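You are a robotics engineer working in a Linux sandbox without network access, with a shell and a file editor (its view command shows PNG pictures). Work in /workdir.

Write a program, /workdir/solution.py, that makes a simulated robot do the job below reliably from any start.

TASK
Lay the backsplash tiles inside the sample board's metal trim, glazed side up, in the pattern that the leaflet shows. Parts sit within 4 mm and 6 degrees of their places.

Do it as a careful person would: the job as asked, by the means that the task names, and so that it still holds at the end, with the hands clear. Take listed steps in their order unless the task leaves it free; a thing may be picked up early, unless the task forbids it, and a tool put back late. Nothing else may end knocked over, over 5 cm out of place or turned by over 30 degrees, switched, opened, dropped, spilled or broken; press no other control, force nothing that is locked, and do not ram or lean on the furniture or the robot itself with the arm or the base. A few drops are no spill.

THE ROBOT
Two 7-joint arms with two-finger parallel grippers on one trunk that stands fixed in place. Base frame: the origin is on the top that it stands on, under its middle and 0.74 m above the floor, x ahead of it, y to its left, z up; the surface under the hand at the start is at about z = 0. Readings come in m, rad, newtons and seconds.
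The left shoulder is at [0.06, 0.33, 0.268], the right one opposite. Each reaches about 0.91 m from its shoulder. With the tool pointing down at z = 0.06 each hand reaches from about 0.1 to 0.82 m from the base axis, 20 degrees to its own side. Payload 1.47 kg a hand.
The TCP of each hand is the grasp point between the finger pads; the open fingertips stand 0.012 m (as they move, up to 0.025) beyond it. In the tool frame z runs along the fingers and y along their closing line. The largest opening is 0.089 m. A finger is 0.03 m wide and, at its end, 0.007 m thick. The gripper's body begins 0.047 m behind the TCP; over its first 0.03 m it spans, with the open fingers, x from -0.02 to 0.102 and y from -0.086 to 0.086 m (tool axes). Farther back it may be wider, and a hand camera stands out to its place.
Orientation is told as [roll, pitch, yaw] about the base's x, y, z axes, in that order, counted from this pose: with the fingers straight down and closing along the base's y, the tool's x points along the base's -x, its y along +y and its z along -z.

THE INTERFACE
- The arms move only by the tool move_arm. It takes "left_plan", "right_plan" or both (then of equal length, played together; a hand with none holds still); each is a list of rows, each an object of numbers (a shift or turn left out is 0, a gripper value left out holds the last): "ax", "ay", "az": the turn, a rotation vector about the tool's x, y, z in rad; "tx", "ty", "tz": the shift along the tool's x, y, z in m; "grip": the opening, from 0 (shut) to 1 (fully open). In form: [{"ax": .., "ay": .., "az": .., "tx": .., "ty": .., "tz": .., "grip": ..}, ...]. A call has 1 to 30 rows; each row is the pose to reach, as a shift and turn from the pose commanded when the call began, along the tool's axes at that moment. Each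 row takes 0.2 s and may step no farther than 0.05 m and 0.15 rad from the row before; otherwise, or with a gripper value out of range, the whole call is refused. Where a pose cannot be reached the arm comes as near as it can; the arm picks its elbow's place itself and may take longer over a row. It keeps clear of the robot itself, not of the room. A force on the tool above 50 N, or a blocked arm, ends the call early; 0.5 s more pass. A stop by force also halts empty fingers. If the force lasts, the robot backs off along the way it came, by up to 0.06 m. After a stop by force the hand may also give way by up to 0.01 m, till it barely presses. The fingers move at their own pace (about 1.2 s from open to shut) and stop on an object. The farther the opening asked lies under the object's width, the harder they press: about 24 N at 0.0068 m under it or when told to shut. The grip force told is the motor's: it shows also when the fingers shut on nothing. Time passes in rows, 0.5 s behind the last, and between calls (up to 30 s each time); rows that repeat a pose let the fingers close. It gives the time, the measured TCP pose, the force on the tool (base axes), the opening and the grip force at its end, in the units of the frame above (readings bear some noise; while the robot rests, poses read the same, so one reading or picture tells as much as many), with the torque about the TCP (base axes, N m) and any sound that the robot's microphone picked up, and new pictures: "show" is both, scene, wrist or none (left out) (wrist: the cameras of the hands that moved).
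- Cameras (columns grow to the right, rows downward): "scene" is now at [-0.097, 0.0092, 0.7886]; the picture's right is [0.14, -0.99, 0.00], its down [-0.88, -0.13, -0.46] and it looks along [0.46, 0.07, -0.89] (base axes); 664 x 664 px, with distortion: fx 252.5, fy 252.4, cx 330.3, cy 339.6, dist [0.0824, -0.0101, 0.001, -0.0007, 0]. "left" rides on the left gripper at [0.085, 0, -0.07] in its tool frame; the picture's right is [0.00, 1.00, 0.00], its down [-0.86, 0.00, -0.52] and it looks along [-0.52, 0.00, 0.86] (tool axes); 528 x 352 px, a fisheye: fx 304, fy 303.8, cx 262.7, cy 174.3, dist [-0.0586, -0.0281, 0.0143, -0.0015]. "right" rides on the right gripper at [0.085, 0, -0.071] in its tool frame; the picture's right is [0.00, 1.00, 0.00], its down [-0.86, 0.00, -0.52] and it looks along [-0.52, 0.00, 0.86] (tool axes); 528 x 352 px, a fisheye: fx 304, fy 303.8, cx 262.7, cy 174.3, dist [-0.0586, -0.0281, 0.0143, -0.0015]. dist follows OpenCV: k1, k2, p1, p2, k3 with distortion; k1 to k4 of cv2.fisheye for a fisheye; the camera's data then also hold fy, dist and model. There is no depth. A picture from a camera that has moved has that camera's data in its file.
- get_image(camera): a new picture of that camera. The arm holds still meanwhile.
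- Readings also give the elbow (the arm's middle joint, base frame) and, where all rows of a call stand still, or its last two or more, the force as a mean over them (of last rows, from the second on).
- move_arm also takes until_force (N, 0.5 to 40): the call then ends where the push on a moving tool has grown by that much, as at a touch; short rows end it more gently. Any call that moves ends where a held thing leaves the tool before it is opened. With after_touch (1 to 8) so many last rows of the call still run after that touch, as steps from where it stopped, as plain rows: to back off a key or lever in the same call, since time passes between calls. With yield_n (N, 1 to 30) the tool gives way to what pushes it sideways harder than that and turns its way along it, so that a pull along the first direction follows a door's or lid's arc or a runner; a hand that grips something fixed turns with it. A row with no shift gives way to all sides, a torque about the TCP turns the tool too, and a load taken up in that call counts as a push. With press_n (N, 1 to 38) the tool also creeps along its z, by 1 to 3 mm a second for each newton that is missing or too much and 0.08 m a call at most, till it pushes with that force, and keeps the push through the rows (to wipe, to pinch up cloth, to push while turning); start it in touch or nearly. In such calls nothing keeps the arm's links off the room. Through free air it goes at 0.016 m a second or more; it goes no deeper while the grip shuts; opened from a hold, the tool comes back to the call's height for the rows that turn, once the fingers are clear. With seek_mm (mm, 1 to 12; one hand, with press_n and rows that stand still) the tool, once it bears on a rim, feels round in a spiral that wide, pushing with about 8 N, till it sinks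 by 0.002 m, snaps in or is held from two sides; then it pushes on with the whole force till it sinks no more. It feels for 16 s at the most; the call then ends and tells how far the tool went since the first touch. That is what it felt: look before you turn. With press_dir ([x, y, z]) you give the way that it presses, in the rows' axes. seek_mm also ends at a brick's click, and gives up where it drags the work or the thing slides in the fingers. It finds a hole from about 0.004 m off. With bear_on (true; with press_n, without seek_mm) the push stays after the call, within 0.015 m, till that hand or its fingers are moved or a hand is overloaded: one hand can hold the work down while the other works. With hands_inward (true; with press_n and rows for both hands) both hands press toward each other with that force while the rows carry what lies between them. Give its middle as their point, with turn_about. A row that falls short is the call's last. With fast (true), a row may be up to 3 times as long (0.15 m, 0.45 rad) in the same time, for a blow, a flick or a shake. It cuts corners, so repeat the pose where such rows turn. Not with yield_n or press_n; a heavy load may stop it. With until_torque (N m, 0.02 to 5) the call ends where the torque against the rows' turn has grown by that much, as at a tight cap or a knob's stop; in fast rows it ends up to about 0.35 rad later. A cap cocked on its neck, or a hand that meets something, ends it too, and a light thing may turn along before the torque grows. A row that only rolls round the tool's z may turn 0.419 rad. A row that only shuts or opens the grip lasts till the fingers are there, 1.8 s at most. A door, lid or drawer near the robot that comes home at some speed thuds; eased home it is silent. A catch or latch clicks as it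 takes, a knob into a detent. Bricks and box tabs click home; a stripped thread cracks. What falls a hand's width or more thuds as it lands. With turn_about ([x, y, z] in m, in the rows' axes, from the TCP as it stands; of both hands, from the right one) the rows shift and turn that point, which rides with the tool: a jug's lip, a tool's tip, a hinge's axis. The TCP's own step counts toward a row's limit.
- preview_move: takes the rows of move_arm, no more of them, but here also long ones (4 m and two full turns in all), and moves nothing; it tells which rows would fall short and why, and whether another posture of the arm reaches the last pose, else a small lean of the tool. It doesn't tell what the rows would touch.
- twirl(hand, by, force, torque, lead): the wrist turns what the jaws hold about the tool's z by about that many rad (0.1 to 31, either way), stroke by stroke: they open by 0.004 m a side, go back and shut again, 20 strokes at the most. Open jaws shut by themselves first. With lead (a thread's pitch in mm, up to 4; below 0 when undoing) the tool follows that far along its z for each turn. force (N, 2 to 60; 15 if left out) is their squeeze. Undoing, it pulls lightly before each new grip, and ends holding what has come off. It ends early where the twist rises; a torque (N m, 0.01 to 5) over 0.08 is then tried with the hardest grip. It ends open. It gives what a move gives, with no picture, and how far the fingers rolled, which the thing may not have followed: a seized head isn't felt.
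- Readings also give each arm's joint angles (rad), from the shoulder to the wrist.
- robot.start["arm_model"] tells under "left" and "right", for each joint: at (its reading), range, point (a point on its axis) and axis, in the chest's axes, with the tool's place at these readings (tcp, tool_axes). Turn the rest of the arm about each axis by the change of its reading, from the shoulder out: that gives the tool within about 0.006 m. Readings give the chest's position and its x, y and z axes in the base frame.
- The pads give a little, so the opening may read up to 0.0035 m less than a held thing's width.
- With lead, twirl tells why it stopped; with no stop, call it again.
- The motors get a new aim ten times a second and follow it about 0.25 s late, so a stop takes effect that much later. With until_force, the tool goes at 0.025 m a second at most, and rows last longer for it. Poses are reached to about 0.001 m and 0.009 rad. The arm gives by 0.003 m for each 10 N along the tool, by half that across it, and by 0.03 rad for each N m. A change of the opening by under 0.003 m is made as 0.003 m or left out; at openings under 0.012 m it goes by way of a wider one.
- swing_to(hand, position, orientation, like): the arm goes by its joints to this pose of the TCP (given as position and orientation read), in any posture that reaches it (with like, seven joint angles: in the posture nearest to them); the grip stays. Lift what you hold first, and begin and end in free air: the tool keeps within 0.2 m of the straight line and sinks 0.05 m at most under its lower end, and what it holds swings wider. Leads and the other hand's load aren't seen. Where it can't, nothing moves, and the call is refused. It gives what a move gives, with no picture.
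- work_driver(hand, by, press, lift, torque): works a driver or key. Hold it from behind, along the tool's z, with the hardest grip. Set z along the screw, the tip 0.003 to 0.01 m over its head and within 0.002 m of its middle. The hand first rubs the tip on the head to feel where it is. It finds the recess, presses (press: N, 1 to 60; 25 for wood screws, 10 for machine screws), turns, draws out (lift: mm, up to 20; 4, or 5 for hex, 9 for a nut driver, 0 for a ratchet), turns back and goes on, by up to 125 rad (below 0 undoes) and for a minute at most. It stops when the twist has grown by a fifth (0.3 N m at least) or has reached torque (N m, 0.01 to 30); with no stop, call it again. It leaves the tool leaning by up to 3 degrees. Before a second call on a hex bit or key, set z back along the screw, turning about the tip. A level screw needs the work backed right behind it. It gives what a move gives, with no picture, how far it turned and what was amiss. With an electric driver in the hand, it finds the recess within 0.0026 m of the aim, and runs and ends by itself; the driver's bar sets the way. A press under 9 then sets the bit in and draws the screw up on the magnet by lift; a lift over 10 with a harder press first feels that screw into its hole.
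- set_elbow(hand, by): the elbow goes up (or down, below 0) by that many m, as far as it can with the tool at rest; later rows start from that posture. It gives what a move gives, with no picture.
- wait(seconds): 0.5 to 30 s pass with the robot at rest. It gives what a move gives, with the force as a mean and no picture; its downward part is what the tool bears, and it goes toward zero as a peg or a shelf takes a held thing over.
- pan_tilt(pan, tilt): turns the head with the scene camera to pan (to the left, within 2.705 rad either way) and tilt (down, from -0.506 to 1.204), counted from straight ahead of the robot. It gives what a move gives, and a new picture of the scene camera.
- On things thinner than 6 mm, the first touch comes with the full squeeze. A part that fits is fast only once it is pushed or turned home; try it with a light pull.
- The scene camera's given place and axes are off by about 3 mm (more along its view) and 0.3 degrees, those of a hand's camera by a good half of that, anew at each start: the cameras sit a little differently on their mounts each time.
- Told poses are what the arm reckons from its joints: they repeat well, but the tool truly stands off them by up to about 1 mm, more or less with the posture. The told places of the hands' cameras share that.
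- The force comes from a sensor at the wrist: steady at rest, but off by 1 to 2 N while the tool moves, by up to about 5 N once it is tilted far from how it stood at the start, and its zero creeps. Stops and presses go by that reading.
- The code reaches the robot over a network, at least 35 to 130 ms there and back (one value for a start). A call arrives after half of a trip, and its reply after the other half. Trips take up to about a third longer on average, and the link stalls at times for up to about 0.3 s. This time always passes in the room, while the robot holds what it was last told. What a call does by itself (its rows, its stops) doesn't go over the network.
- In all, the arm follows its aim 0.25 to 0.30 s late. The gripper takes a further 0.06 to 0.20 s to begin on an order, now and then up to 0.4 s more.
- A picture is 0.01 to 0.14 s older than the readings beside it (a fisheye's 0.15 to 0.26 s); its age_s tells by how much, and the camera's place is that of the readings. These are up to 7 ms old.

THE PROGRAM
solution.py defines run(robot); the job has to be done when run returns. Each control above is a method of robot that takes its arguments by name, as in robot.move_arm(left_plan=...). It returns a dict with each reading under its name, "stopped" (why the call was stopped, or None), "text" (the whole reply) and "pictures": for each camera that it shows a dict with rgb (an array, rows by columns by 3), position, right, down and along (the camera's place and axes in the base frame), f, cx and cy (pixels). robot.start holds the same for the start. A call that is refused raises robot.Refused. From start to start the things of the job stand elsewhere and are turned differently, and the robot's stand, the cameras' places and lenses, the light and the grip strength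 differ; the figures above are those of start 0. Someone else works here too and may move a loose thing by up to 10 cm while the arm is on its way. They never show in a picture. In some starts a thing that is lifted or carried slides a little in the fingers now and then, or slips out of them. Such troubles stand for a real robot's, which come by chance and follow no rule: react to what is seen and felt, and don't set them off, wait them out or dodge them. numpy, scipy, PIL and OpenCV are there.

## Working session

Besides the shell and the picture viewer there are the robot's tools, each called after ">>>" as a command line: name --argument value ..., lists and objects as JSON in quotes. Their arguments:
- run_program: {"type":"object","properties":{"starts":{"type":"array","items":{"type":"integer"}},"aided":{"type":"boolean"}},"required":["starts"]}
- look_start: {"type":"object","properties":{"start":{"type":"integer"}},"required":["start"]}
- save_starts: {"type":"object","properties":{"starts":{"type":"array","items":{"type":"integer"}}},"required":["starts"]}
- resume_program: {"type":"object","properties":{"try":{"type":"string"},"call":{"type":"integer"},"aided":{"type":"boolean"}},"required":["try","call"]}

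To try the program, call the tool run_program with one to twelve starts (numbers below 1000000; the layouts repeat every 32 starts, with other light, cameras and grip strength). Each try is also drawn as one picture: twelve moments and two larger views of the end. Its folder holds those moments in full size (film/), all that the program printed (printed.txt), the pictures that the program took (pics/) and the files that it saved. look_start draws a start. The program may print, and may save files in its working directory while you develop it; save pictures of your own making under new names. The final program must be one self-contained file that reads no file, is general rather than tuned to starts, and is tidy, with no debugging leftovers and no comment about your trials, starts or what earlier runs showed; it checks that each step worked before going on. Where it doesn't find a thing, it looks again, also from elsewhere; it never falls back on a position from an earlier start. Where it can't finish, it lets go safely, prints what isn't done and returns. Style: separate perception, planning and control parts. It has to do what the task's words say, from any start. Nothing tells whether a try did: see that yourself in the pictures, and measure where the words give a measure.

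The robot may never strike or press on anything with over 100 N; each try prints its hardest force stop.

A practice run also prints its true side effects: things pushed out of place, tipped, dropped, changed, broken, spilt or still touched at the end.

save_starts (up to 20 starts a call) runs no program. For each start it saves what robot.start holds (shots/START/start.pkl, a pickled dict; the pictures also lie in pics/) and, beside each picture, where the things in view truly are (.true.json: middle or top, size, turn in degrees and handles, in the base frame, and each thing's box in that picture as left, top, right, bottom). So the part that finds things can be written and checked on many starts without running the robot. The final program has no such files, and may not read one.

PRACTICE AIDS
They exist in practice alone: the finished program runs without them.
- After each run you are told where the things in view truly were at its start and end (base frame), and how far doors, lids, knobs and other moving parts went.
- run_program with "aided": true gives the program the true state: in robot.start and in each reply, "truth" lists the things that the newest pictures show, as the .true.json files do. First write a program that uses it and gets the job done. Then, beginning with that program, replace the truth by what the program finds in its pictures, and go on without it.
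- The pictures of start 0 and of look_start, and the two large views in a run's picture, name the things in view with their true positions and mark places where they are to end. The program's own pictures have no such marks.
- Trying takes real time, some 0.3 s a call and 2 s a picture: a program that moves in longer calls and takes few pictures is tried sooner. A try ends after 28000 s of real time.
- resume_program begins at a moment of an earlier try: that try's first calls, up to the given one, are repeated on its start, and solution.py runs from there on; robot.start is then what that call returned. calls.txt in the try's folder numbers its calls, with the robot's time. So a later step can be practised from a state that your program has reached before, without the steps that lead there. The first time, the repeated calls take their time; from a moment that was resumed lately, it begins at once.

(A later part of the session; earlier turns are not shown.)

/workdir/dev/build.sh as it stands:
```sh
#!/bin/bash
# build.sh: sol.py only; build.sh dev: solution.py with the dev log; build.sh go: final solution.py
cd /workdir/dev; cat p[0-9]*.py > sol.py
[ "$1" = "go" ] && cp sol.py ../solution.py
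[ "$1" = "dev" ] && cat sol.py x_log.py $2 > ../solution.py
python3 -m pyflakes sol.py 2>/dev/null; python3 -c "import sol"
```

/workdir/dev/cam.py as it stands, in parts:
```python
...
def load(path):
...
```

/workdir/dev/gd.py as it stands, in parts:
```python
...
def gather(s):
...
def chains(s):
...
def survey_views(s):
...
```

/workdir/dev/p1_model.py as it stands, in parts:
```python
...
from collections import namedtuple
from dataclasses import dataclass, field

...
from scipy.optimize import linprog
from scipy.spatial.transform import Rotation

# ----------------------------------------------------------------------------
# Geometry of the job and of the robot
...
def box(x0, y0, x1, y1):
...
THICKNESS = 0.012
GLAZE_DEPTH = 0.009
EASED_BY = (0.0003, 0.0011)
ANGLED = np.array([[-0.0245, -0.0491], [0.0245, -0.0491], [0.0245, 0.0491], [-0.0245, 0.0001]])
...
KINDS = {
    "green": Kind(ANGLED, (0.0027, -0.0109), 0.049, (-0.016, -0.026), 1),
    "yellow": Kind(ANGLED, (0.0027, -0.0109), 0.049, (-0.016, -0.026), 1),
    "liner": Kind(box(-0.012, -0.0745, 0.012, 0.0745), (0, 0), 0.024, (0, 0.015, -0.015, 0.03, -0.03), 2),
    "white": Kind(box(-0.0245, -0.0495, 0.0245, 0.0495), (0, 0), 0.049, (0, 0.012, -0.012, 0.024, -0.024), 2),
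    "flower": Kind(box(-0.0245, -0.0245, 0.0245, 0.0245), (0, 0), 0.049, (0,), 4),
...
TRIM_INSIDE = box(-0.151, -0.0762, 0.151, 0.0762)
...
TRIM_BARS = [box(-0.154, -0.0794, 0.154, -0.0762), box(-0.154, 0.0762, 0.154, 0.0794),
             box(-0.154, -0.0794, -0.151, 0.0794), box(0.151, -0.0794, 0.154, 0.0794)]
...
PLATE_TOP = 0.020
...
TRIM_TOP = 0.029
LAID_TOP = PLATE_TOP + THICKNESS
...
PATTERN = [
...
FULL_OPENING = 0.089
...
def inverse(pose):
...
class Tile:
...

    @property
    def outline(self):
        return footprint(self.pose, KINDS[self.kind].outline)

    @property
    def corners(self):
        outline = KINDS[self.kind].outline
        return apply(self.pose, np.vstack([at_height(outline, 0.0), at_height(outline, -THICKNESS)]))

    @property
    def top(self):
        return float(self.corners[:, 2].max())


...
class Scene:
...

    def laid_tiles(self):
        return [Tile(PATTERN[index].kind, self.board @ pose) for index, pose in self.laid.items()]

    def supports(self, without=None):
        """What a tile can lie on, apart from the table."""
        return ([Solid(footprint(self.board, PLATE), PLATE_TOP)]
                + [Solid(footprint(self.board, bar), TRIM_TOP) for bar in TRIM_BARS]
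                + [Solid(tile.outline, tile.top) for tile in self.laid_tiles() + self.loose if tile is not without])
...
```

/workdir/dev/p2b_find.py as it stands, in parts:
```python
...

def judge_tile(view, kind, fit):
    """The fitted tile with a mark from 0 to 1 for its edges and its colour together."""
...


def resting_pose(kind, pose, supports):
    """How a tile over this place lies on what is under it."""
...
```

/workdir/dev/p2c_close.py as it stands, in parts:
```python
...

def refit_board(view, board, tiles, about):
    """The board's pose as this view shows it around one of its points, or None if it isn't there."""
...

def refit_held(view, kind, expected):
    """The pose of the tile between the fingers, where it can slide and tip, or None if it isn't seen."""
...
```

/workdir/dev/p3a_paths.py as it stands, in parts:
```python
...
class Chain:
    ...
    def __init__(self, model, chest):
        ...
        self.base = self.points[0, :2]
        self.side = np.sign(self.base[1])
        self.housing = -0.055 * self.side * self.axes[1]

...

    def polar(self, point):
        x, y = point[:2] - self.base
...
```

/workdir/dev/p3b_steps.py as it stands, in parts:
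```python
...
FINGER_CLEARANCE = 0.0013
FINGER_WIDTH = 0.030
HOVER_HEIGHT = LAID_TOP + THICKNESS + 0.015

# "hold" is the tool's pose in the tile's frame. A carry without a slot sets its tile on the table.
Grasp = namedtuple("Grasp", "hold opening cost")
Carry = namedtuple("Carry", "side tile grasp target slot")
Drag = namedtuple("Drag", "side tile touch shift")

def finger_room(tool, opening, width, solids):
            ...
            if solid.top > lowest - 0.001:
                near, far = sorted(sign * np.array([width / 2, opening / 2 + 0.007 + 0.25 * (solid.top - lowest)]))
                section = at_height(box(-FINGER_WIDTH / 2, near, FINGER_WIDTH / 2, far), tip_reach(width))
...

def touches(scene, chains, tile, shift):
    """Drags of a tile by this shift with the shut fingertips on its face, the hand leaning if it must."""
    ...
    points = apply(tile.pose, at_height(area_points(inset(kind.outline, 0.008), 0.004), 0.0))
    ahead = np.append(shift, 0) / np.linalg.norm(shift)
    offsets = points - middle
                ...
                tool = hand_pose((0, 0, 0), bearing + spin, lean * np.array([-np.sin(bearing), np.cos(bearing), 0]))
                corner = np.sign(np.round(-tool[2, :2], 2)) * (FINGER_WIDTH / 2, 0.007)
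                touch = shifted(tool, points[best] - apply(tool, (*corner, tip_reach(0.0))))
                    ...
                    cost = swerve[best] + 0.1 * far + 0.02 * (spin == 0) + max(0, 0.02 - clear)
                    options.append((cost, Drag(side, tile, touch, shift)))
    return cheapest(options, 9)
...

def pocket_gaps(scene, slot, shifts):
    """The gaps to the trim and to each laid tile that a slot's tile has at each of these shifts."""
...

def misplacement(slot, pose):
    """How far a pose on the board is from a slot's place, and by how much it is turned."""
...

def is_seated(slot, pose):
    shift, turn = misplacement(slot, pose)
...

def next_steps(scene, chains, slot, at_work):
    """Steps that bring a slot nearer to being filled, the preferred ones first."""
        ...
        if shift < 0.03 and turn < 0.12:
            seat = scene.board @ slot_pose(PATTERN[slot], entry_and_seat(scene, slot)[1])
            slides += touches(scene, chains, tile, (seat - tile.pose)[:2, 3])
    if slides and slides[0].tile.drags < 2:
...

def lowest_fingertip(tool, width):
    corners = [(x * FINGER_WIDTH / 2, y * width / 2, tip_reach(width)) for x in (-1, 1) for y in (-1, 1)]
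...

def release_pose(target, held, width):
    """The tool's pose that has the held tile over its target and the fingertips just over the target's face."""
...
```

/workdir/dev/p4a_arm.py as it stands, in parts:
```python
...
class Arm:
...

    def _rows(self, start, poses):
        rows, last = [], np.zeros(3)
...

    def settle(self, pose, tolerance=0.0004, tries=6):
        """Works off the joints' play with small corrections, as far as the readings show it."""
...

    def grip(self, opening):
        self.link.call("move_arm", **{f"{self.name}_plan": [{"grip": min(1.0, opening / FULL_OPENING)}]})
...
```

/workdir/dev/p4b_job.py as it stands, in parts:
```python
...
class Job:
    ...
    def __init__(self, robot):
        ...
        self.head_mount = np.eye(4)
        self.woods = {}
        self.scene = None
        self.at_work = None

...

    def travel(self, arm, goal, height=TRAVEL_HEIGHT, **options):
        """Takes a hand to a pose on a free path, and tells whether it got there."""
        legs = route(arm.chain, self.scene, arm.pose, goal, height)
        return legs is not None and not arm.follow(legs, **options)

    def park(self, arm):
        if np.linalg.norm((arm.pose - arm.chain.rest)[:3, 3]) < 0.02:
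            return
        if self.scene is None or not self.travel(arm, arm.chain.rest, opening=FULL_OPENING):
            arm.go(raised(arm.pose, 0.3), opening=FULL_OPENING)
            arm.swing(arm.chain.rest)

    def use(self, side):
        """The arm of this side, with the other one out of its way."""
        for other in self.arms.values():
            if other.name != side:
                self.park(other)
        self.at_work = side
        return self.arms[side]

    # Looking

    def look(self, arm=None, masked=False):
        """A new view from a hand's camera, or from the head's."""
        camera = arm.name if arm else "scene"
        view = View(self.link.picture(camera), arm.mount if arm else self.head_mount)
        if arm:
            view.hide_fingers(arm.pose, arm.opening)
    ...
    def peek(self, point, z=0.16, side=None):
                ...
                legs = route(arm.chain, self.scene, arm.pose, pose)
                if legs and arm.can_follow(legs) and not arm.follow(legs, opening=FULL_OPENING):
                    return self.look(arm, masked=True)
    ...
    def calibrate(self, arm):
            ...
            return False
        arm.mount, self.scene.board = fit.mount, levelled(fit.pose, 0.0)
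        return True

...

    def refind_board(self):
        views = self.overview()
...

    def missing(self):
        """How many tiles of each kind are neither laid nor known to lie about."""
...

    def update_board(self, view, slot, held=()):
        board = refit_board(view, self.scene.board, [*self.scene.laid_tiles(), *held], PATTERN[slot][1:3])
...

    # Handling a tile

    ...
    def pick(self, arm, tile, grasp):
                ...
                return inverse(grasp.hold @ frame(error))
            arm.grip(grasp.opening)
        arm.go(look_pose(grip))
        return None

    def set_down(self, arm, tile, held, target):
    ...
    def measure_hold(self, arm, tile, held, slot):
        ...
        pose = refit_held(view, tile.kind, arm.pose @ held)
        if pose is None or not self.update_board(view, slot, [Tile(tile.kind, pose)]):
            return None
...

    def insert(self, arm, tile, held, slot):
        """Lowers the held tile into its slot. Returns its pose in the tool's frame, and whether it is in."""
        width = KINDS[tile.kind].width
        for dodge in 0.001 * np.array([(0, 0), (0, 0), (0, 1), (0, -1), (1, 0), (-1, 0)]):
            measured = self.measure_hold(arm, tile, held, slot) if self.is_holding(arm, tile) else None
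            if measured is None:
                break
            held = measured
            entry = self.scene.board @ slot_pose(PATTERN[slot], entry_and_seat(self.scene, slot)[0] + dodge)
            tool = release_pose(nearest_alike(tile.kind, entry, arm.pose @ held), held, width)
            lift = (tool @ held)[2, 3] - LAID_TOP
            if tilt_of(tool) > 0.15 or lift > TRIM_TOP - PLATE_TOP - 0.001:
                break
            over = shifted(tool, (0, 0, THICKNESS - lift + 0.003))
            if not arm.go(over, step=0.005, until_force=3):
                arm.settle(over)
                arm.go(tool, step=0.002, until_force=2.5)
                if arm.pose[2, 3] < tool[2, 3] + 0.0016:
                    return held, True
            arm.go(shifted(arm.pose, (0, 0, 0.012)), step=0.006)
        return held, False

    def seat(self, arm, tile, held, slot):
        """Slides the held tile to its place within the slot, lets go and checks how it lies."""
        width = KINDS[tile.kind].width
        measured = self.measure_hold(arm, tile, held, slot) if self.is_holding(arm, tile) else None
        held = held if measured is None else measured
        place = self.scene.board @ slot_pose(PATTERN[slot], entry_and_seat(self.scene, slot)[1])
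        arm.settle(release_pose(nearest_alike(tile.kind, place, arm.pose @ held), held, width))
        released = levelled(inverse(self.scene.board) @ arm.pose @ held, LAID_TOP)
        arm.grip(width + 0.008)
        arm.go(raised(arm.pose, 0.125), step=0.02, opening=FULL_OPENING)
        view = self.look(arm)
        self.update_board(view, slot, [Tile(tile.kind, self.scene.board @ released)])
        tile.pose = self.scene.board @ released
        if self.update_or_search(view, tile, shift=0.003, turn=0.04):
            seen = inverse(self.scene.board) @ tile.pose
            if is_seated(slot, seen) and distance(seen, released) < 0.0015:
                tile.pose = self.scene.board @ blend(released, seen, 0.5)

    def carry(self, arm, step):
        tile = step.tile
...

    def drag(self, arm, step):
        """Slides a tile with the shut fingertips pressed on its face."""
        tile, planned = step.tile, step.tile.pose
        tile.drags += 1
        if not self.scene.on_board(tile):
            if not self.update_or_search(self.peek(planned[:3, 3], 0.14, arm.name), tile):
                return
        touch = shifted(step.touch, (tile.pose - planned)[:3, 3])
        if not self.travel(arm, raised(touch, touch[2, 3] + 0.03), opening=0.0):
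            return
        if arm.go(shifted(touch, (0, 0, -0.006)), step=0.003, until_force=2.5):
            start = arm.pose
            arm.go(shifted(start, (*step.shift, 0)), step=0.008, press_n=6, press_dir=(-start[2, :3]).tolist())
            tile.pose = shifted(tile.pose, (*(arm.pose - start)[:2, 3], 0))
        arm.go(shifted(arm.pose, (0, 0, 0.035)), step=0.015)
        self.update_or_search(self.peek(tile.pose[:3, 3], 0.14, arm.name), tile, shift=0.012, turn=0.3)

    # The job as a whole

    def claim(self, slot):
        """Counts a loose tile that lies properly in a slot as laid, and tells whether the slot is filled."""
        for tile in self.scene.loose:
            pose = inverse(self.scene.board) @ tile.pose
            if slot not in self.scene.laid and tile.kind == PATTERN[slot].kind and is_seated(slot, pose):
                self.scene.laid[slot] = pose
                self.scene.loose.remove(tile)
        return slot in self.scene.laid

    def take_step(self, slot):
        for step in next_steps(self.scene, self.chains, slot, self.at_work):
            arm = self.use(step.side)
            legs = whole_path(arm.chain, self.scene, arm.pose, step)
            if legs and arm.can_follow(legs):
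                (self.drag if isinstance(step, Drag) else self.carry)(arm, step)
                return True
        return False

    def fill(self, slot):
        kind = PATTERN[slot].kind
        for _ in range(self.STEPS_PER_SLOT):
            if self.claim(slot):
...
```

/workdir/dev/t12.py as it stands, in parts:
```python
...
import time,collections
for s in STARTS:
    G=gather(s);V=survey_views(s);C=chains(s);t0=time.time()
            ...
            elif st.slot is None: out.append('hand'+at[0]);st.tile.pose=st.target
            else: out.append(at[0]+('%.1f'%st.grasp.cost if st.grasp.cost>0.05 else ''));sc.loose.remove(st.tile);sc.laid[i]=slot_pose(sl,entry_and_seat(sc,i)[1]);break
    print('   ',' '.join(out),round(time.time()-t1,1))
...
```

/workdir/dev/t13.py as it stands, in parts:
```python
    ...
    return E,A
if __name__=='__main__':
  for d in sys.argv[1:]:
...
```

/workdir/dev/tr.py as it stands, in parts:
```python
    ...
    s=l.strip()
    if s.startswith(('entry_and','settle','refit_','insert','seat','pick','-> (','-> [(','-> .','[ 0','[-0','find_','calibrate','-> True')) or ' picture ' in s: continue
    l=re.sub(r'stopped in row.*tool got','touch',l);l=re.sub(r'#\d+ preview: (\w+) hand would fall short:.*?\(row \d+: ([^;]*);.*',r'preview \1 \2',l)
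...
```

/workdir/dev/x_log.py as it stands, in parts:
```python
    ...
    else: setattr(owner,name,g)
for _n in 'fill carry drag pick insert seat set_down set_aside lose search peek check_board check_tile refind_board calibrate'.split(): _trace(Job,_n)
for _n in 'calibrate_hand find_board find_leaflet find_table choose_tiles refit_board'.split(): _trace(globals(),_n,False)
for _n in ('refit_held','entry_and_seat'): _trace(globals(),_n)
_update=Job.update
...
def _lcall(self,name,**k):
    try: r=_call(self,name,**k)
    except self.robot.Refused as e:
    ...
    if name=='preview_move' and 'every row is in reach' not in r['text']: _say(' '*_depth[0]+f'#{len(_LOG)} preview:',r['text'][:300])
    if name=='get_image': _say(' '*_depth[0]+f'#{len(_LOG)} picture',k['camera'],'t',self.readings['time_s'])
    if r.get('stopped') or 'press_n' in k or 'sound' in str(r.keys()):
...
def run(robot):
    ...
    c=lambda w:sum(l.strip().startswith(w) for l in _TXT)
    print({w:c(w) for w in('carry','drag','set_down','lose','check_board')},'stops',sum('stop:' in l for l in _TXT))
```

```bash
cd /workdir/dev; python3 - <<'E'
def sub(f,a,b):
    s=open(f).read();assert s.count(a)==1,(f,a,s.count(a));open(f,'w').write(s.replace(a,b))
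def between(f,a,z,b):
    s=open(f).read();i=s.index(a);j=s.index(z,i) if z else len(s);open(f,'w').write(s[:i]+b+s[j:])
sub('p1_model.py','EASED_BY = (0.0003, 0.0011)','EASED_BY = (0.0003, 0.0008)')
sub('p1_model.py','from scipy.spatial.transform import Rotation\n','from scipy.spatial.transform import Rotation\nfrom scipy.special import expit\n')
sub('p1_model.py','''    def laid_tiles(self):
        return [Tile(PATTERN[index].kind, self.board @ pose) for index, pose in self.laid.items()]
''','''    def laid_tiles(self):
        return [Tile(PATTERN[index].kind, self.board @ pose) for index, pose in self.laid.items()]

    def laid_outlines(self, without=None):
        """The laid tiles' outlines in the board's frame."""
        return [Tile(PATTERN[index].kind, pose).outline for index, pose in self.laid.items() if index != without]
''')
# perception
between('p2b_find.py','def judge_tile','def resting_pose','''def glaze_mark(view, kind, pose):
    """From 0 to 1, how well the place of a tile's face is seen and has its colour."""
    outline = KINDS[kind].outline
    points = area_points(inset(outline, 0.003), 0.004)
    if kind == "flower":
        points = points[outside_by(outline, points) > -0.009]
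    colour, seen = view.colours(apply(pose, at_height(points, 0.0)))
    if seen.mean() < 0.4:
        return 0.0
    return float(ramp(np.percentile(likeness(kind, colour[seen]), 65), 0.0, 0.3) * (0.7 + 0.3 * seen.mean()))


def judge_tile(view, kind, fit):
    """The fitted tile with a mark from 0 to 1 for its edges and its colour together."""
    edges = np.fmax.reduce(fit.support.reshape(-1, 4)[:2])
    unseen = np.isnan(edges).sum()
    if unseen > 1:
        return Tile(kind, fit.pose, 0.0)
    mark = (np.nanmean(edges) + np.nanmin(edges)) / 2 * glaze_mark(view, kind, fit.pose)
    return Tile(kind, fit.pose, float(mark * 0.8 ** unseen))


''')
between('p2c_close.py','def refit_board','def refit_held','''def refit_board(view, scene, about, others=(), landmarks=False):
    """The board's pose as this view shows it around one of its points, or None if it isn't there.

    "others" are tiles that hide some of it. With "landmarks" the bright laid tiles count as part of it.
    """
    hiding = [tile.corners for tile in others]
    faces = [edge._replace(weight=0.6) for slot, pose in scene.laid.items() if landmarks and PATTERN[slot].kind != "liner"
             for edge in face_edges(PATTERN[slot].kind, 1, pose)]

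    def fitter(shift, turn):
        return EdgeFitter([view], BOARD_EDGES, scene.board, planar(shift, turn, 0.0005, 0.002),
                          hiding + [tile.corners for tile in scene.laid_tiles()]).add([view], faces, hiding)

    fit = fitter(0.0006, 0.002).refine((2.5, 1.5, 1.0, 0.7))
    if fit.quality < 0.6:
        wider = fitter(0.005, 0.03).search(planar(0.008, 0.03)).refine()
        fit = wider if wider.quality > fit.quality + 0.1 else fit
    return levelled(fit.pose, 0.0, about) if fit.quality > 0.42 else None


def refit_laid(view, scene, slot, shift=0.003):
    """A laid tile's pose on the board as this view shows it, or None if it isn't seen there."""
    kind, pose = PATTERN[slot].kind, scene.laid[slot]
    if kind != "liner":
        fitter = EdgeFitter([view], face_edges(kind, 1), scene.board @ pose, planar(0.002, 0.04))
        tile = judge_tile(view, kind, fitter.search(planar(shift, 12 * shift)).refine())
        return inverse(scene.board) @ tile.pose if tile.quality > 0.35 else None
    # A liner is as dark as the joints: only a side that borders on the bare board tells where it lies.
    bare = [edge for edge in face_edges(kind, -1)[1::2]
            if all(outside_by(outline, apply(pose, (edge.start + edge.end) / 2 - 0.008 * edge.inward)) > 0
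                   for outline in scene.laid_outlines(slot))]
    if bare:
        fitter = EdgeFitter([view], bare, scene.board @ pose, (0.002, 0, 0, 0, 0, 0.02))
        fit = fitter.search((shift, 0, 0, 0, 0, 8 * shift)).refine()
        pose = inverse(scene.board) @ fit.pose if fit.quality > 0.4 else None
    return pose if pose is not None and glaze_mark(view, kind, scene.board @ pose) > 0.5 else None


''')
# planning
between('p3b_steps.py','def pocket_gaps','def misplacement','''def clearances(scene, slot, shifts):
    """How surely a slot's tile passes the trim, and the laid tiles, at each of these shifts from its place."""
    outline = Tile(PATTERN[slot].kind, slot_pose(PATTERN[slot])).outline
    return [np.prod([expit(gap_between(outline, other, shifts) / 0.0002)
                     for other in others if gap_between(outline, other) < 0.01], axis=0)
            for others in (TRIM_BARS, scene.laid_outlines(slot))]


def entry_pose(scene, slot, blocked):
    """The pose on the board at which a slot's tile is most likely to go in.

    "blocked" lists the poses at which it came to a stop before. The height of each tells whether it
    met the trim or a tile, and so to which side the measurements may be off.
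    """
    place = slot_pose(PATTERN[slot])
    errors = area_points(box(-0.003, -0.003, 0.003, 0.003), 0.0004)
    belief = (1 + (errors ** 2).sum(axis=1) / 0.0015 ** 2) ** -3
    for pose in blocked:
        trim, tiles = clearances(scene, slot, (pose - place)[:2, 3] + errors)
        on_trim = pose[2, 3] - THICKNESS < (TRIM_TOP + LAID_TOP) / 2
        belief *= 0.8 * (tiles * (1 - trim) if on_trim else 1 - tiles) + 0.2 * (1 - trim * tiles) + 1e-4
    shifts = area_points(box(-0.004, -0.004, 0.004, 0.004), 0.0003)
    trim, tiles = clearances(scene, slot, shifts[:, None] + errors)
    chances = (trim * tiles) @ belief / belief.sum()
    return slot_pose(PATTERN[slot], shifts[np.argmax(chances - np.linalg.norm(shifts - PATTERN[slot].snug, axis=1))])


def seat_pose(slot):
    return slot_pose(PATTERN[slot], PATTERN[slot].snug)


''')
sub('p3b_steps.py','''            seat = scene.board @ slot_pose(PATTERN[slot], entry_and_seat(scene, slot)[1])
            slides += touches(scene, chains, tile, (seat - tile.pose)[:2, 3])''','''            slides += touches(scene, chains, tile, (scene.board @ seat_pose(slot) - tile.pose)[:2, 3])''')
sub('p3b_steps.py','ahead = np.append(shift, 0) / np.linalg.norm(shift)','ahead = np.append(shift, 0) / (np.linalg.norm(shift) + 0.005)')
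sub('p3a_paths.py','''    def polar(self, point):''','''    def swivel(self, angles):
        """How far the elbow is turned from its highest place, about the line from the shoulder to the wrist."""
        bones = self.bones(angles)
        wrist, elbow = bones[6] - self.shoulder, bones[4] - self.shoulder
        aside = np.cross((0, 0, 1.0), wrist)
        upward = np.cross(wrist, aside) / np.linalg.norm(wrist)
        return float(np.arctan2(elbow @ aside, elbow @ upward))

    def polar(self, point):''')
sub('p3a_paths.py','''        self.side = np.sign(self.base[1])
''','''        self.shoulder = np.append(self.base, self.points[1, 2])
        self.side = np.sign(self.base[1])
''')
E
./build.sh; python3 - <<'E'
from rp import *
d='/workdir/keep/r11/2';st=pickle.load(open(d+'/start.pkl','rb'))
for side in('left','right'):
    C=Chain(st['arm_model'][side],st['chest position']);q=st[side+'_joint angles'];print(C.bones(q)*1000,st[side+'_elbow'],C.shoulder)
    for q in ([-0.58,-0.61,-0.01,2.29,-0.01,1.46,0.],[ 0.87,-1.63,-1.31,3.01,-1.32,1.66,-1.22],[-0.38,-0.71,0.94,2.48,0.6,1.2,1.09]): print(C.swivel(q))
import time
sc=Scene(np.eye(4),0,0,0)
for i in range(11):
    t=time.time();e=entry_pose(sc,i,[]);o=[(e-slot_pose(PATTERN[i]))[:2,3]*1000];B=[]
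    for k in range(3):
        B.append(shifted(e,(0,0,0.009)));e=entry_pose(sc,i,B);o.append((e-slot_pose(PATTERN[i]))[:2,3]*1000)
    print(i,*o,round(time.time()-t,2));sc.laid[i]=seat_pose(i)
E
```

```text
[[ 60.   330.     0.  ]
 [ 60.   330.   267.9 ]
 [  6.5  317.26 267.9 ]
 [120.53  76.03 400.8 ]
 [166.43  95.49 417.33]
 [462.09 262.12 507.12]
 [462.09 262.12 507.12]
 [520.   311.37 410.1 ]
 [520.03 311.1  260.3 ]] [0.1659, 0.0961, 0.418] [0.06 0.33 0.27]
0.010117484026340693
1.576700995879859
-0.6736206745084773
[[  60.   -330.      0.  ]
 [  60.   -330.    267.9 ]
 [  21.16 -291.06  267.9 ]
 [   6.64 -383.18  551.13]
 [  46.82 -352.04  564.51]
 [ 322.23 -134.42  557.28]
 [ 322.23 -134.42  557.28]
 [ 381.31  -86.96  460.13]
 [ 381.02  -87.07  310.33]] [0.047, -0.3519, 0.5647] [ 0.06 -0.33  0.27]
-0.00979309118167072
-1.576524711315474
0.673574119521803
0 [2.1 1.8] [2.7 2.7] [3.  2.7] [3.  2.7] 0.18
1 [0.3 0. ] [ 1.5 -1.2] [ 1.8 -1.5] [-1.8 -1.2] 0.26
2 [2.4 0. ] [ 2.7 -1.8] [2.7 1.8] [ 2.7 -1.5] 0.34
3 [ 1.5 -1.8] [ 2.1 -2.7] [ 2.1 -2.7] [ 2.4 -2.7] 0.18
4 [1.5 0. ] [1.8 2.1] [ 1.8 -1.5] [1.8 1.8] 0.27
5 [1.5 1.8] [1.8 2.4] [2.1 2.4] [2.1 2.7] 0.17
6 [1.2 0. ] [ 1.5 -1.8] [1.5 1.8] [ 1.8 -1.8] 0.26
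7 [1.5 0. ] [1.5 2.1] [ 1.8 -1.5] [1.8 1.8] 0.34
8 [1.2 0. ] [ 1.2 -1.8] [1.5 1.8] [ 1.5 -1.5] 0.34
9 [-0.6  1.8] [-2.4  2.1] [1.2 2.1] [-2.4  2.4] 0.25
10 [-0.6 -0.9] [-2.1 -1.5] [ 0.6 -2.1] [-3.  -1.8] 0.34
```

```bash
cd /workdir/dev; cat > ed.py <<'E'
def sub(f,a,b):
    s=open(f).read();assert s.count(a)==1,(f,a,s.count(a));open(f,'w').write(s.replace(a,b))
def between(f,a,z,b):
    s=open(f).read();assert s.count(a)==1,(f,a,s.count(a));i=s.index(a);j=s.index(z,i) if z else len(s);open(f,'w').write(s[:i]+b+s[j:])
E
python3 - <<'E'
from ed import *
f='p3b_steps.py'
sub(f,'''# "hold" is the tool's pose in the tile's frame. A carry without a slot sets its tile on the table.''','''# "hold" is the tool's pose in the tile's frame. A step without a slot leaves its tile on the table.''')
sub(f,'"side tile touch shift")','"side tile touch shift slot")')
sub(f,'def touches(scene, chains, tile, shift):','def touches(scene, chains, tile, shift, slot=None):')
sub(f,'Drag(side, tile, touch, shift)','Drag(side, tile, touch, shift, slot)')
sub(f,'(scene.board @ seat_pose(slot) - tile.pose)[:2, 3])','(scene.board @ seat_pose(slot) - tile.pose)[:2, 3], slot)')
between(f,'def lowest_fingertip','def release_pose','''def lowest_fingertip(tool, opening):
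    corners = box(-FINGER_WIDTH / 2, -opening / 2 - FINGER_THICKNESS, FINGER_WIDTH / 2, opening / 2 + FINGER_THICKNESS)
    return float(apply(tool, at_height(corners, tip_reach(opening)))[:, 2].min())


''')
sub(f,'FINGER_WIDTH = 0.030\n','FINGER_WIDTH = 0.030\nFINGER_THICKNESS = 0.007\n')
sub(f,'opening / 2 + 0.007 + 0.25','opening / 2 + FINGER_THICKNESS + 0.25')
sub(f,'(FINGER_WIDTH / 2, 0.007)','(FINGER_WIDTH / 2, FINGER_THICKNESS)')
between(f,'def is_seated','def next_steps','''def is_in_place(slot, pose):
    shift, turn = misplacement(slot, pose)
    return shift < 0.0034 and turn < np.radians(4.5)


''')
f='p4a_arm.py'
sub(f,'''    def _rows(self''','''    @property
    def is_twisted(self):
        """Whether the shoulder is turning over, so that the elbow can't be raised any more."""
        return abs(self.reading("joint angles")[2]) > 1.3

    @property
    def touches_laid_face(self):
        """Whether the shut fingertips stand as high as the face of a tile that lies flat on the board."""
        return abs(lowest_fingertip(self.pose, 0.0) - LAID_TOP) < 0.002

    def _rows(self''')
between(f,'    def settle','    def grip','''    def settle(self, pose, tolerance=0.0004, tries=5):
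        """Works off the joints' play with small corrections, unless something holds against them."""
        force = np.array(self.reading("wrist_force"))
        for _ in range(tries):
            error = inverse(self.pose) @ pose
            turn = np.abs(turn_between(self.pose, pose)) * [0.03, 0.04, 0.07]
            pushing = np.linalg.norm(self.reading("wrist_force") - force) > 3.5
            if pushing or max(np.abs(error[:3, 3]).max(), turn.max()) < tolerance:
                break
            self._send(divide(self.pose, [[pose]], 0.005, 0.05))

    def rub(self, shift, **options):
        """Moves sideways with the fingertips pressed down."""
        self.go(shifted(self.pose, (*shift, 0)), step=0.008, press_n=6, press_dir=(-self.pose[2, :3]).tolist(), **options)

    def feel_round(self):
        """Rubs in a small spiral until what the fingertips press on sinks."""
        self.link.call("move_arm", **{f"{self.name}_plan": [{}] * 3}, press_n=6, seek_mm=4)

    def raise_elbow(self):
        if abs(self.chain.swivel(self.reading("joint angles"))) > 0.3:
            self.link.call("set_elbow", hand=self.name, by=0.4)

''')
f='p4b_job.py'
sub(f,'''        self.woods = {}
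''','''        self.woods = {}
        self.boards = {}
''')
between(f,'    def travel','    # Looking','''    def travel(self, arm, goal, height=TRAVEL_HEIGHT, **options):
        """Takes a hand to a pose on a free path, and tells whether it got there."""
        legs = route(arm.chain, self.scene, arm.pose, goal, height)
        arm.raise_elbow()
        arrived = legs is not None and not arm.follow(legs, **options)
        arm.raise_elbow()
        return arrived

    def park(self, arm):
        rest = arm.chain.rest
        there = np.linalg.norm((arm.pose - rest)[:3, 3]) < 0.02
        if not there and (self.scene is None or not self.travel(arm, rest, opening=FULL_OPENING)):
            arm.go(raised(arm.pose, 0.3), opening=FULL_OPENING)
            arm.swing(rest)
        elif arm.is_twisted:
            arm.swing(rest)

    def use(self, side):
        """The arm of this side with its elbow up, and with the other one out of its way."""
        for arm in self.arms.values():
            if arm.name != side or arm.is_twisted:
                self.park(arm)
        self.at_work = side
        self.arms[side].raise_elbow()
        return self.arms[side]

''')
sub(f,'''                if legs and arm.can_follow(legs) and not arm.follow(legs, opening=FULL_OPENING):''','''                if legs and arm.can_follow(legs) and self.travel(arm, pose, opening=FULL_OPENING):''')
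sub(f,'''        arm.mount, self.scene.board = fit.mount, levelled(fit.pose, 0.0)
''','''        arm.mount = fit.mount
        self.scene.board = self.boards[arm.name] = levelled(fit.pose, 0.0)
''')
between(f,'    def refind_board','    def missing','''    def update_board(self, view, about, others=(), landmarks=False):
        """Measures the board, starting from where the working arm's readings had it. Tells whether it is there."""
        known = self.boards[self.at_work]
        board = refit_board(view, replace(self.scene, board=known), about, others, landmarks)
        if board is None:
            return False
        if np.abs(footprint(board, TRIM_INSIDE) - footprint(known, TRIM_INSIDE)).max() > 0.003:
            self.move_board(board)
        self.scene.board = board
        return True

    def move_board(self, board):
        motion = board @ inverse(self.boards[self.at_work])
        self.boards = {side: motion @ pose for side, pose in self.boards.items()}
        self.scene.board = board

    def view_of_board(self, about, z=0.17):
        """A view of a point of the board from above. The board is looked for anew if it isn't there."""
        for _ in range(3):
            view = self.peek(apply(self.scene.board, (*about, 0)), z)
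            if view and self.update_board(view, about):
                return view
            board = find_board(self.overview())
            if board is not None:
                self.move_board(max(board_yaws(board), key=lambda pose: pose[:2, 0] @ self.scene.board[:2, 0]))
        raise CannotFinish("the board isn't where it was, and wasn't found again")

''')
between(f,'    def update_board(self, view, slot, held=())','    # Handling a tile','')
sub(f,'''            arm.grip(grasp.opening)
        arm.go(look_pose(grip))
        return None''','''            arm.grip(grasp.opening)
        arm.go(look_pose(grip))
        self.update_or_search(self.look(arm), tile)
        return None''')
sub(f,"not self.update_board(view, slot, [Tile(tile.kind, pose)]):","not self.update_board(view, PATTERN[slot][1:3], [Tile(tile.kind, pose)], landmarks=True):")
between(f,'    def insert','    def carry(','''    def insert(self, arm, tile, held, slot):
        """Lowers the held tile into its slot. Returns its pose in the tool's frame, and whether it is in."""
        width = KINDS[tile.kind].width
        blocked = []
        for _ in range(6):
            measured = self.measure_hold(arm, tile, held, slot) if self.is_holding(arm, tile) else None
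            if measured is None:
                break
            held = measured
            entry = self.scene.board @ entry_pose(self.scene, slot, blocked)
            tool = release_pose(nearest_alike(tile.kind, entry, arm.pose @ held), held, width)
            lift = (tool @ held)[2, 3] - LAID_TOP
            if tilt_of(tool) > 0.15 or lift > TRIM_TOP - PLATE_TOP - 0.001:
                break
            over = shifted(tool, (0, 0, THICKNESS - lift + 0.003))
            if not arm.go(over, step=0.005, until_force=3):
                arm.settle(over)
                arm.go(tool, step=0.002, until_force=2.5)
                if arm.pose[2, 3] < tool[2, 3] + 0.0016:
                    return held, True
                blocked.append(inverse(self.scene.board) @ arm.pose @ held)
            arm.go(shifted(arm.pose, (0, 0, 0.012)), step=0.006)
        return held, False

    def seat(self, arm, tile, held, slot):
        """Slides the held tile to its place within the slot, lets go, and feels and looks how it lies."""
        width = KINDS[tile.kind].width
        measured = self.measure_hold(arm, tile, held, slot) if self.is_holding(arm, tile) else None
        held = held if measured is None else measured
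        place = nearest_alike(tile.kind, self.scene.board @ seat_pose(slot), arm.pose @ held)
        arm.settle(release_pose(place, held, width))
        tile.pose = levelled(arm.pose @ held, LAID_TOP)
        arm.grip(width + 0.008)
        touch = hand_pose((*arm.pose[:2, 3], LAID_TOP + tip_reach(0.0)), heading_and_lean(arm.pose)[0])
        arm.go(shifted(touch, (0, 0, 0.013)))
        arm.grip(0.0)
        lies_flat = self.feel(arm, touch) and arm.touches_laid_face
        arm.follow([[raised(touch, 0.125)]], step=0.025, opening=FULL_OPENING)
        self.take_stock(self.look(arm), tile, slot if lies_flat else None)

    def feel(self, arm, touch):
        """Lowers the shut fingertips, and tells whether they met something."""
        return bool(arm.go(shifted(touch, (0, 0, -0.007)), step=0.003, until_force=2.5))

''')
between(f,'    def drag(','    def take_step','''    def drag(self, arm, step):
        """Slides a tile with the shut fingertips pressed on its face."""
        tile, planned = step.tile, step.tile.pose
        tile.drags += 1
        if step.slot is None and not self.update_or_search(self.peek(planned[:3, 3], 0.14, arm.name), tile):
            return
        touch = shifted(step.touch, (tile.pose - planned)[:3, 3])
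        if not self.travel(arm, raised(touch, touch[2, 3] + 0.025), opening=0.0):
            return
        lies_flat = False
        if self.feel(arm, touch):
            start = arm.pose
            arm.rub(step.shift)
            if step.slot is not None and not arm.touches_laid_face:
                arm.feel_round()
            tile.pose = shifted(tile.pose, (*(arm.pose - start)[:2, 3], 0))
            lies_flat = arm.touches_laid_face
        arm.go(shifted(arm.pose, (0, 0, 0.035)), step=0.015)
        self.take_stock(self.peek(tile.pose[:3, 3], 0.14, arm.name), tile, step.slot if lies_flat else None)

    # Checking laid tiles

    def take_stock(self, view, tile, slot):
        """Looks at a tile that was let go. With a slot, it was felt to lie flat there and counts as laid."""
        if slot is None or view is None:
            self.update_or_search(view, tile, shift=0.012, turn=0.3)
            return
        self.scene.loose.remove(tile)
        self.scene.laid[slot] = levelled(inverse(self.scene.board) @ tile.pose, LAID_TOP)
        self.update_board(view, PATTERN[slot][1:3])
        for other, pose in self.scene.laid.items():
            if other != slot and distance(pose, self.scene.laid[slot]) < 0.1:
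                self.confirm(view, other, 0.0015)
        self.check_tile(view, slot)

    def confirm(self, view, slot, shift):
        """Measures a laid tile anew. Tells whether it is in its place, or None if it isn't seen."""
        pose = refit_laid(view, self.scene, slot, shift)
        if pose is not None and is_in_place(slot, pose):
            self.scene.laid[slot] = blend(self.scene.laid[slot], pose, 0.7)
        return None if pose is None else is_in_place(slot, pose)

    def feels_laid(self, tile):
        step = self.first_feasible(touches(self.scene, self.chains, tile, np.zeros(2)))
        if step is None:
            return False
        arm = self.arms[step.side]
        over = raised(step.touch, step.touch[2, 3] + 0.025)
        lies_flat = self.travel(arm, over, opening=0.0) and self.feel(arm, step.touch) and arm.touches_laid_face
        arm.go(raised(arm.pose, over[2, 3]))
        return lies_flat

    def check_tile(self, view, slot):
        """A laid tile that isn't in its place, by this view, a second one or touch, counts as loose again."""
        if self.confirm(view, slot, 0.003):
            return
        verdict = self.confirm(self.view_of_board(PATTERN[slot][1:3], 0.14), slot, 0.006)
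        tile = Tile(PATTERN[slot].kind, self.scene.board @ self.scene.laid[slot])
        if not (self.feels_laid(tile) if verdict is None else verdict):
            del self.scene.laid[slot]
            self.scene.loose.append(tile)
            self.update_or_search(self.peek(tile.pose[:3, 3], 0.14), tile)

    def check_board(self):
        for x, slots in ((-0.07, range(6)), (0.07, range(6, len(PATTERN)))):
            if x < 0 or any(slot in self.scene.laid for slot in slots):
                view = self.view_of_board((x, 0.0))
                for slot in self.scene.laid.keys() & slots:
                    self.check_tile(view, slot)

    # The job as a whole

''')
between(f,'    def take_step','    def do(','''    def first_feasible(self, steps):
        """The first of these steps that its arm can go through, with that arm made ready."""
        for step in steps:
            arm = self.use(step.side)
            legs = whole_path(arm.chain, self.scene, arm.pose, step)
            if legs and arm.can_follow(legs):
                return step
        return None

    def fill(self, slot):
        kind = PATTERN[slot].kind
        for _ in range(self.STEPS_PER_SLOT):
            if slot in self.scene.laid:
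                return
            if not any(tile.kind == kind for tile in self.scene.loose) and not self.search(kind):
                raise CannotFinish(f"no {kind} tile was found")
            step = self.first_feasible(next_steps(self.scene, self.chains, slot, self.at_work))
            if step is None:
                self.scene.loose = []
                self.note_tiles(self.overview())
            else:
                (self.drag if isinstance(step, Drag) else self.carry)(self.arms[step.side], step)
        if slot not in self.scene.laid:
            raise CannotFinish(f"the {kind} tile of step {slot + 1} couldn't be laid")

''')
sub('p1_model.py','import dataclass, field','import dataclass, field, replace')
f='x_log.py'
sub(f,"check_board check_tile refind_board calibrate'","check_board move_board calibrate feels_laid'")
sub(f,"('refit_held','entry_and_seat'): _trace(globals(),_n)","('refit_held',): _trace(globals(),_n)\n_ep=entry_pose\ndef entry_pose(sc,slot,bl):\n    r=_ep(sc,slot,bl);_say(' '*_depth[0]+'entry',((r-slot_pose(PATTERN[slot]))[:2,3]*1000).round(1),'after',[((b-slot_pose(PATTERN[slot]))[:3,3]*1000).round(1) for b in bl[-1:]]);return r\n_rl=refit_laid\ndef _o(slot,p): return 'None' if p is None else '%.1f,%.1f,%.1f'%(*((p-slot_pose(PATTERN[slot]))[:2,3]*1000),np.degrees(wrap(yaw_of(p)-PATTERN[slot].yaw,np.pi/2)))\ndef refit_laid(v,sc,slot,sh):\n    r=_rl(v,sc,slot,sh);_say(' '*_depth[0]+('laid' if sh>0.002 else 'neighbour'),slot,_o(slot,sc.laid[slot]),'->',_o(slot,r));return r")
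sub(f,"    if name=='get_image':","    if name in('set_elbow','swing_to'): _say(' '*_depth[0]+f'#{len(_LOG)}',name,k['hand'],_q,'->',r[k['hand']+'_joint angles'],'%.1fs'%(r['time_s']-_t),r['text'][:60].replace('\\n',' '))\n    if name=='get_image':")
sub(f,"    try: r=_call(self,name,**k)","    _q=self.readings.get(k.get('hand','')+'_joint angles');_t=self.readings['time_s']\n    try: r=_call(self,name,**k)")
sub(f,"'check_board')},","'check_board','feels_laid')},'blocked',sum('after [a' in l for l in _TXT),")
E
sed -i "s/'entry_and','settle'/'entry [','neighbour','settle'/" tr.py
sed -i 's/slot_pose(sl,entry_and_seat(sc,i)\[1\])/seat_pose(i)/; /if s==0:/,$d; s/^for s in STARTS/import sys\nfor s in map(int,sys.argv[1:]) if sys.argv[1:] else STARTS/' t12.py; ./build.sh dev; python3 t12.py 5 6 10 11
```

```text
5 (0.4 0.3 -0.0 | -0.05 tilt 0.02) 0.82 table [-0.57  0.66] 1.23 11 [4. 1. 3. 1. 0. 1. 2. 1. 1. 1. 4.] 0.76 4.9
    r l r r r l l l0.2 l drag[-0.01 -0.03]t0.00 r l 0.5
6 (0.5 0.2 0.0 | -0.36 tilt 0.01) 0.78 table [-0.51  0.72] 1.23 11 [2. 2. 3. 2. 4. 2. 2. 3. 4. 2. 2.] 0.86 5.0
    r l l l r l r r r drag[-0.03 -0.04]t0.00 r drag[0.   0.07]t0.27 drag[-0.01  0.02]t0.00 drag[-0.01  0.02]t0.00 drag[-0.01  0.02]t0.00 5.1
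10 (0.6 1.3 0.0 | 0.19 tilt 0.03) 0.76 table [-0.52  0.73] 1.25 11 [2. 2. 4. 5. 3. 5. 6. 3. 1. 3. 2.] 0.71 4.4
    l l l l l l drag[0.07 0.07]t0.42 r drag[0.08 0.05]t0.45 l r r NONE 0.8
11 (-0.9 0.7 0.0 | -0.05 tilt 0.03) 0.79 table [-0.67  0.56] 1.235 11 [1. 3. 1. 2. 2. 2. 3. 2. 3. 1. 2.] 0.78 4.4
    l l r r l0.5 r NONE NONE drag[0.1  0.06]t0.49 l r l 2.1
```

```bash
cd /workdir/dev; cat > mp.py <<'E'
from gd import *
def scene_of(s):
    f=f'/tmp/scene{s}.pkl'
    import os
    if not os.path.exists(f):
        G=gather(s);V=survey_views(s);C=chains(s)
        b=find_board(V[:1]);l=find_leaflet(V[0]);tb=find_table(V[0])
        c=calibrate_hand([wview(p) for tag,cam,p,rd in G if tag=='cal' and cam=='left'],b)
        sc=Scene(levelled(c.pose,0),l,tb,[c.base for c in C.values()])
        V[0].pose=V[0].told@calibrate_head(V[0],sc.board);sc.leaflet=find_leaflet(V[0])
        for v in V: v.hide_leaflet(sc.leaflet)
        J=Job.__new__(Job);J.scene=sc;J.note_tiles(V[:3],False);pickle.dump(sc,open(f,'wb'))
    return pickle.load(open(f,'rb'))
COL={'green':(0,140,0),'yellow':(220,170,0),'liner':(20,20,20),'white':(255,255,255),'flower':(40,60,220)}
def plan_map(sc,k=520):
    im=np.full((int(.86*k),int(1.6*k),3),120,np.uint8)
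    px=lambda o:np.column_stack([(0.8-o[:,1])*k,(0.79-o[:,0])*k]).round().astype(np.int32)
    cv2.fillPoly(im,[px(sc.table)],(190,165,125))
    for s in sc.uprights(): cv2.fillPoly(im,[px(s.outline)],(90,90,110))
    cv2.fillPoly(im,[px(footprint(sc.board,PLATE))],(150,150,150))
    for f in sc.feet: cv2.polylines(im,[px(disc(f,NEAREST))],True,(200,0,0))
    for i,sl in enumerate(PATTERN):
        cv2.polylines(im,[px(Tile(sl.kind,sc.board@slot_pose(sl)).outline)],True,COL[sl.kind])
        if i in(0,10): cv2.putText(im,str(i),tuple(map(int,px((sc.board@slot_pose(sl))[None,:2,3])[0]-(6,-4))),0,0.4,(0,0,0))
    for t in sc.loose+sc.laid_tiles(): cv2.fillPoly(im,[px(t.outline)],COL[t.kind])
    return im
if __name__=='__main__':
    import sys;save([plan_map(scene_of(int(s)),400) for s in sys.argv[1:]],2)
E
python3 mp.py 6 10 11 1 14 5
```

```text
(no output)
```

View /workdir/pics/z.png

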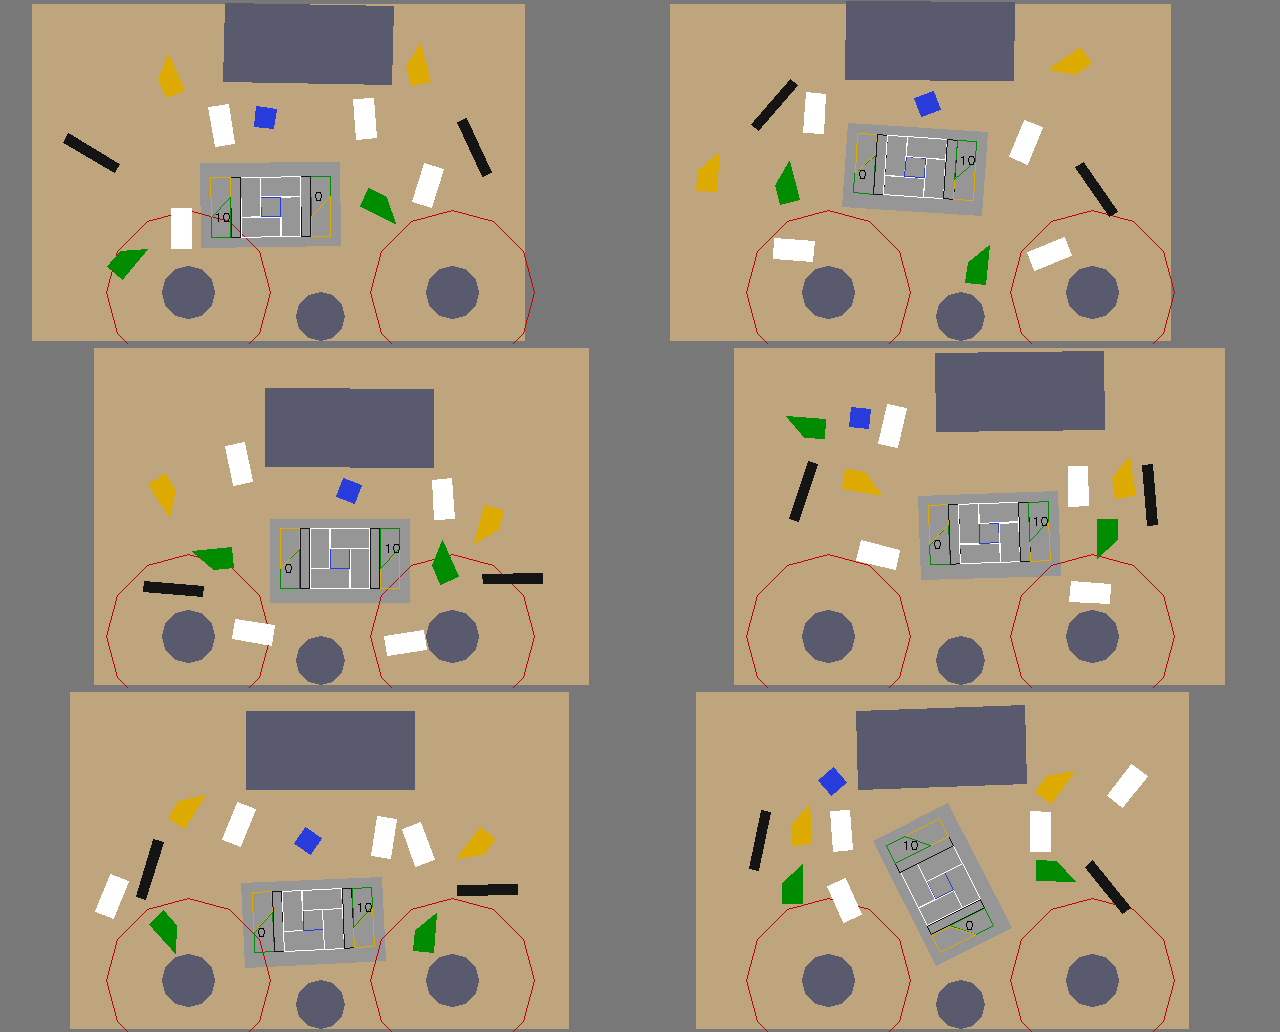

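```bash
cd /workdir/dev; python3 - <<'E'
from rp import *
ims=[]
for d in('/workdir/keep/r11/0','/workdir/keep/r11/2','/workdir/keep/r11/3'):
    P=pictures(d)
    for n,(cam,f,rd,_) in P.items():
        if cam=='scene': continue
        j=json.load(open(f[:-4]+'.json'));o=np.array(j['position']);a=np.array(j['along']);t=np.array([0,0,0.03])-o
        if t@a/np.linalg.norm(t)>0.85 and np.linalg.norm(t)<0.42:
            v=view_of(d,n,P)
            if v.sees(v.project(np.array([[0,0,0.03]])))[0]: ims.append((np.linalg.norm(t),v))
ims.sort(key=lambda x:x[0]);print(len(ims));out=[]
for _,v in ims[:1]+ims[len(ims)//2:][:1]:
    im=cv2.resize(v.rgb.astype(np.uint8),None,fx=2,fy=2,interpolation=cv2.INTER_CUBIC);print(v.origin)
    for o,z,c in ((disc((0,0),0.06),0,(255,0,0)),(box(-.025,-.025,.025,.025),0.02,(0,255,0)),(box(-.025,-.025,.025,.025),0.1,(0,255,0))):
        cv2.polylines(im,[(v.project(at_height(rim_points(o,0.01),z))*2+0.5).astype(np.int32)],True,c)
    out.append(im)
save(out,1)
E
```

```text
0Traceback (most recent call last):
  File "<stdin>", line 17, in <module>
  File "/workdir/dev/tl.py", line 21, in save
    h=max(i.shape[0] for i in ims);w=max(i.shape[1] for i in ims)
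ValueError: max() iterable argument is empty
```

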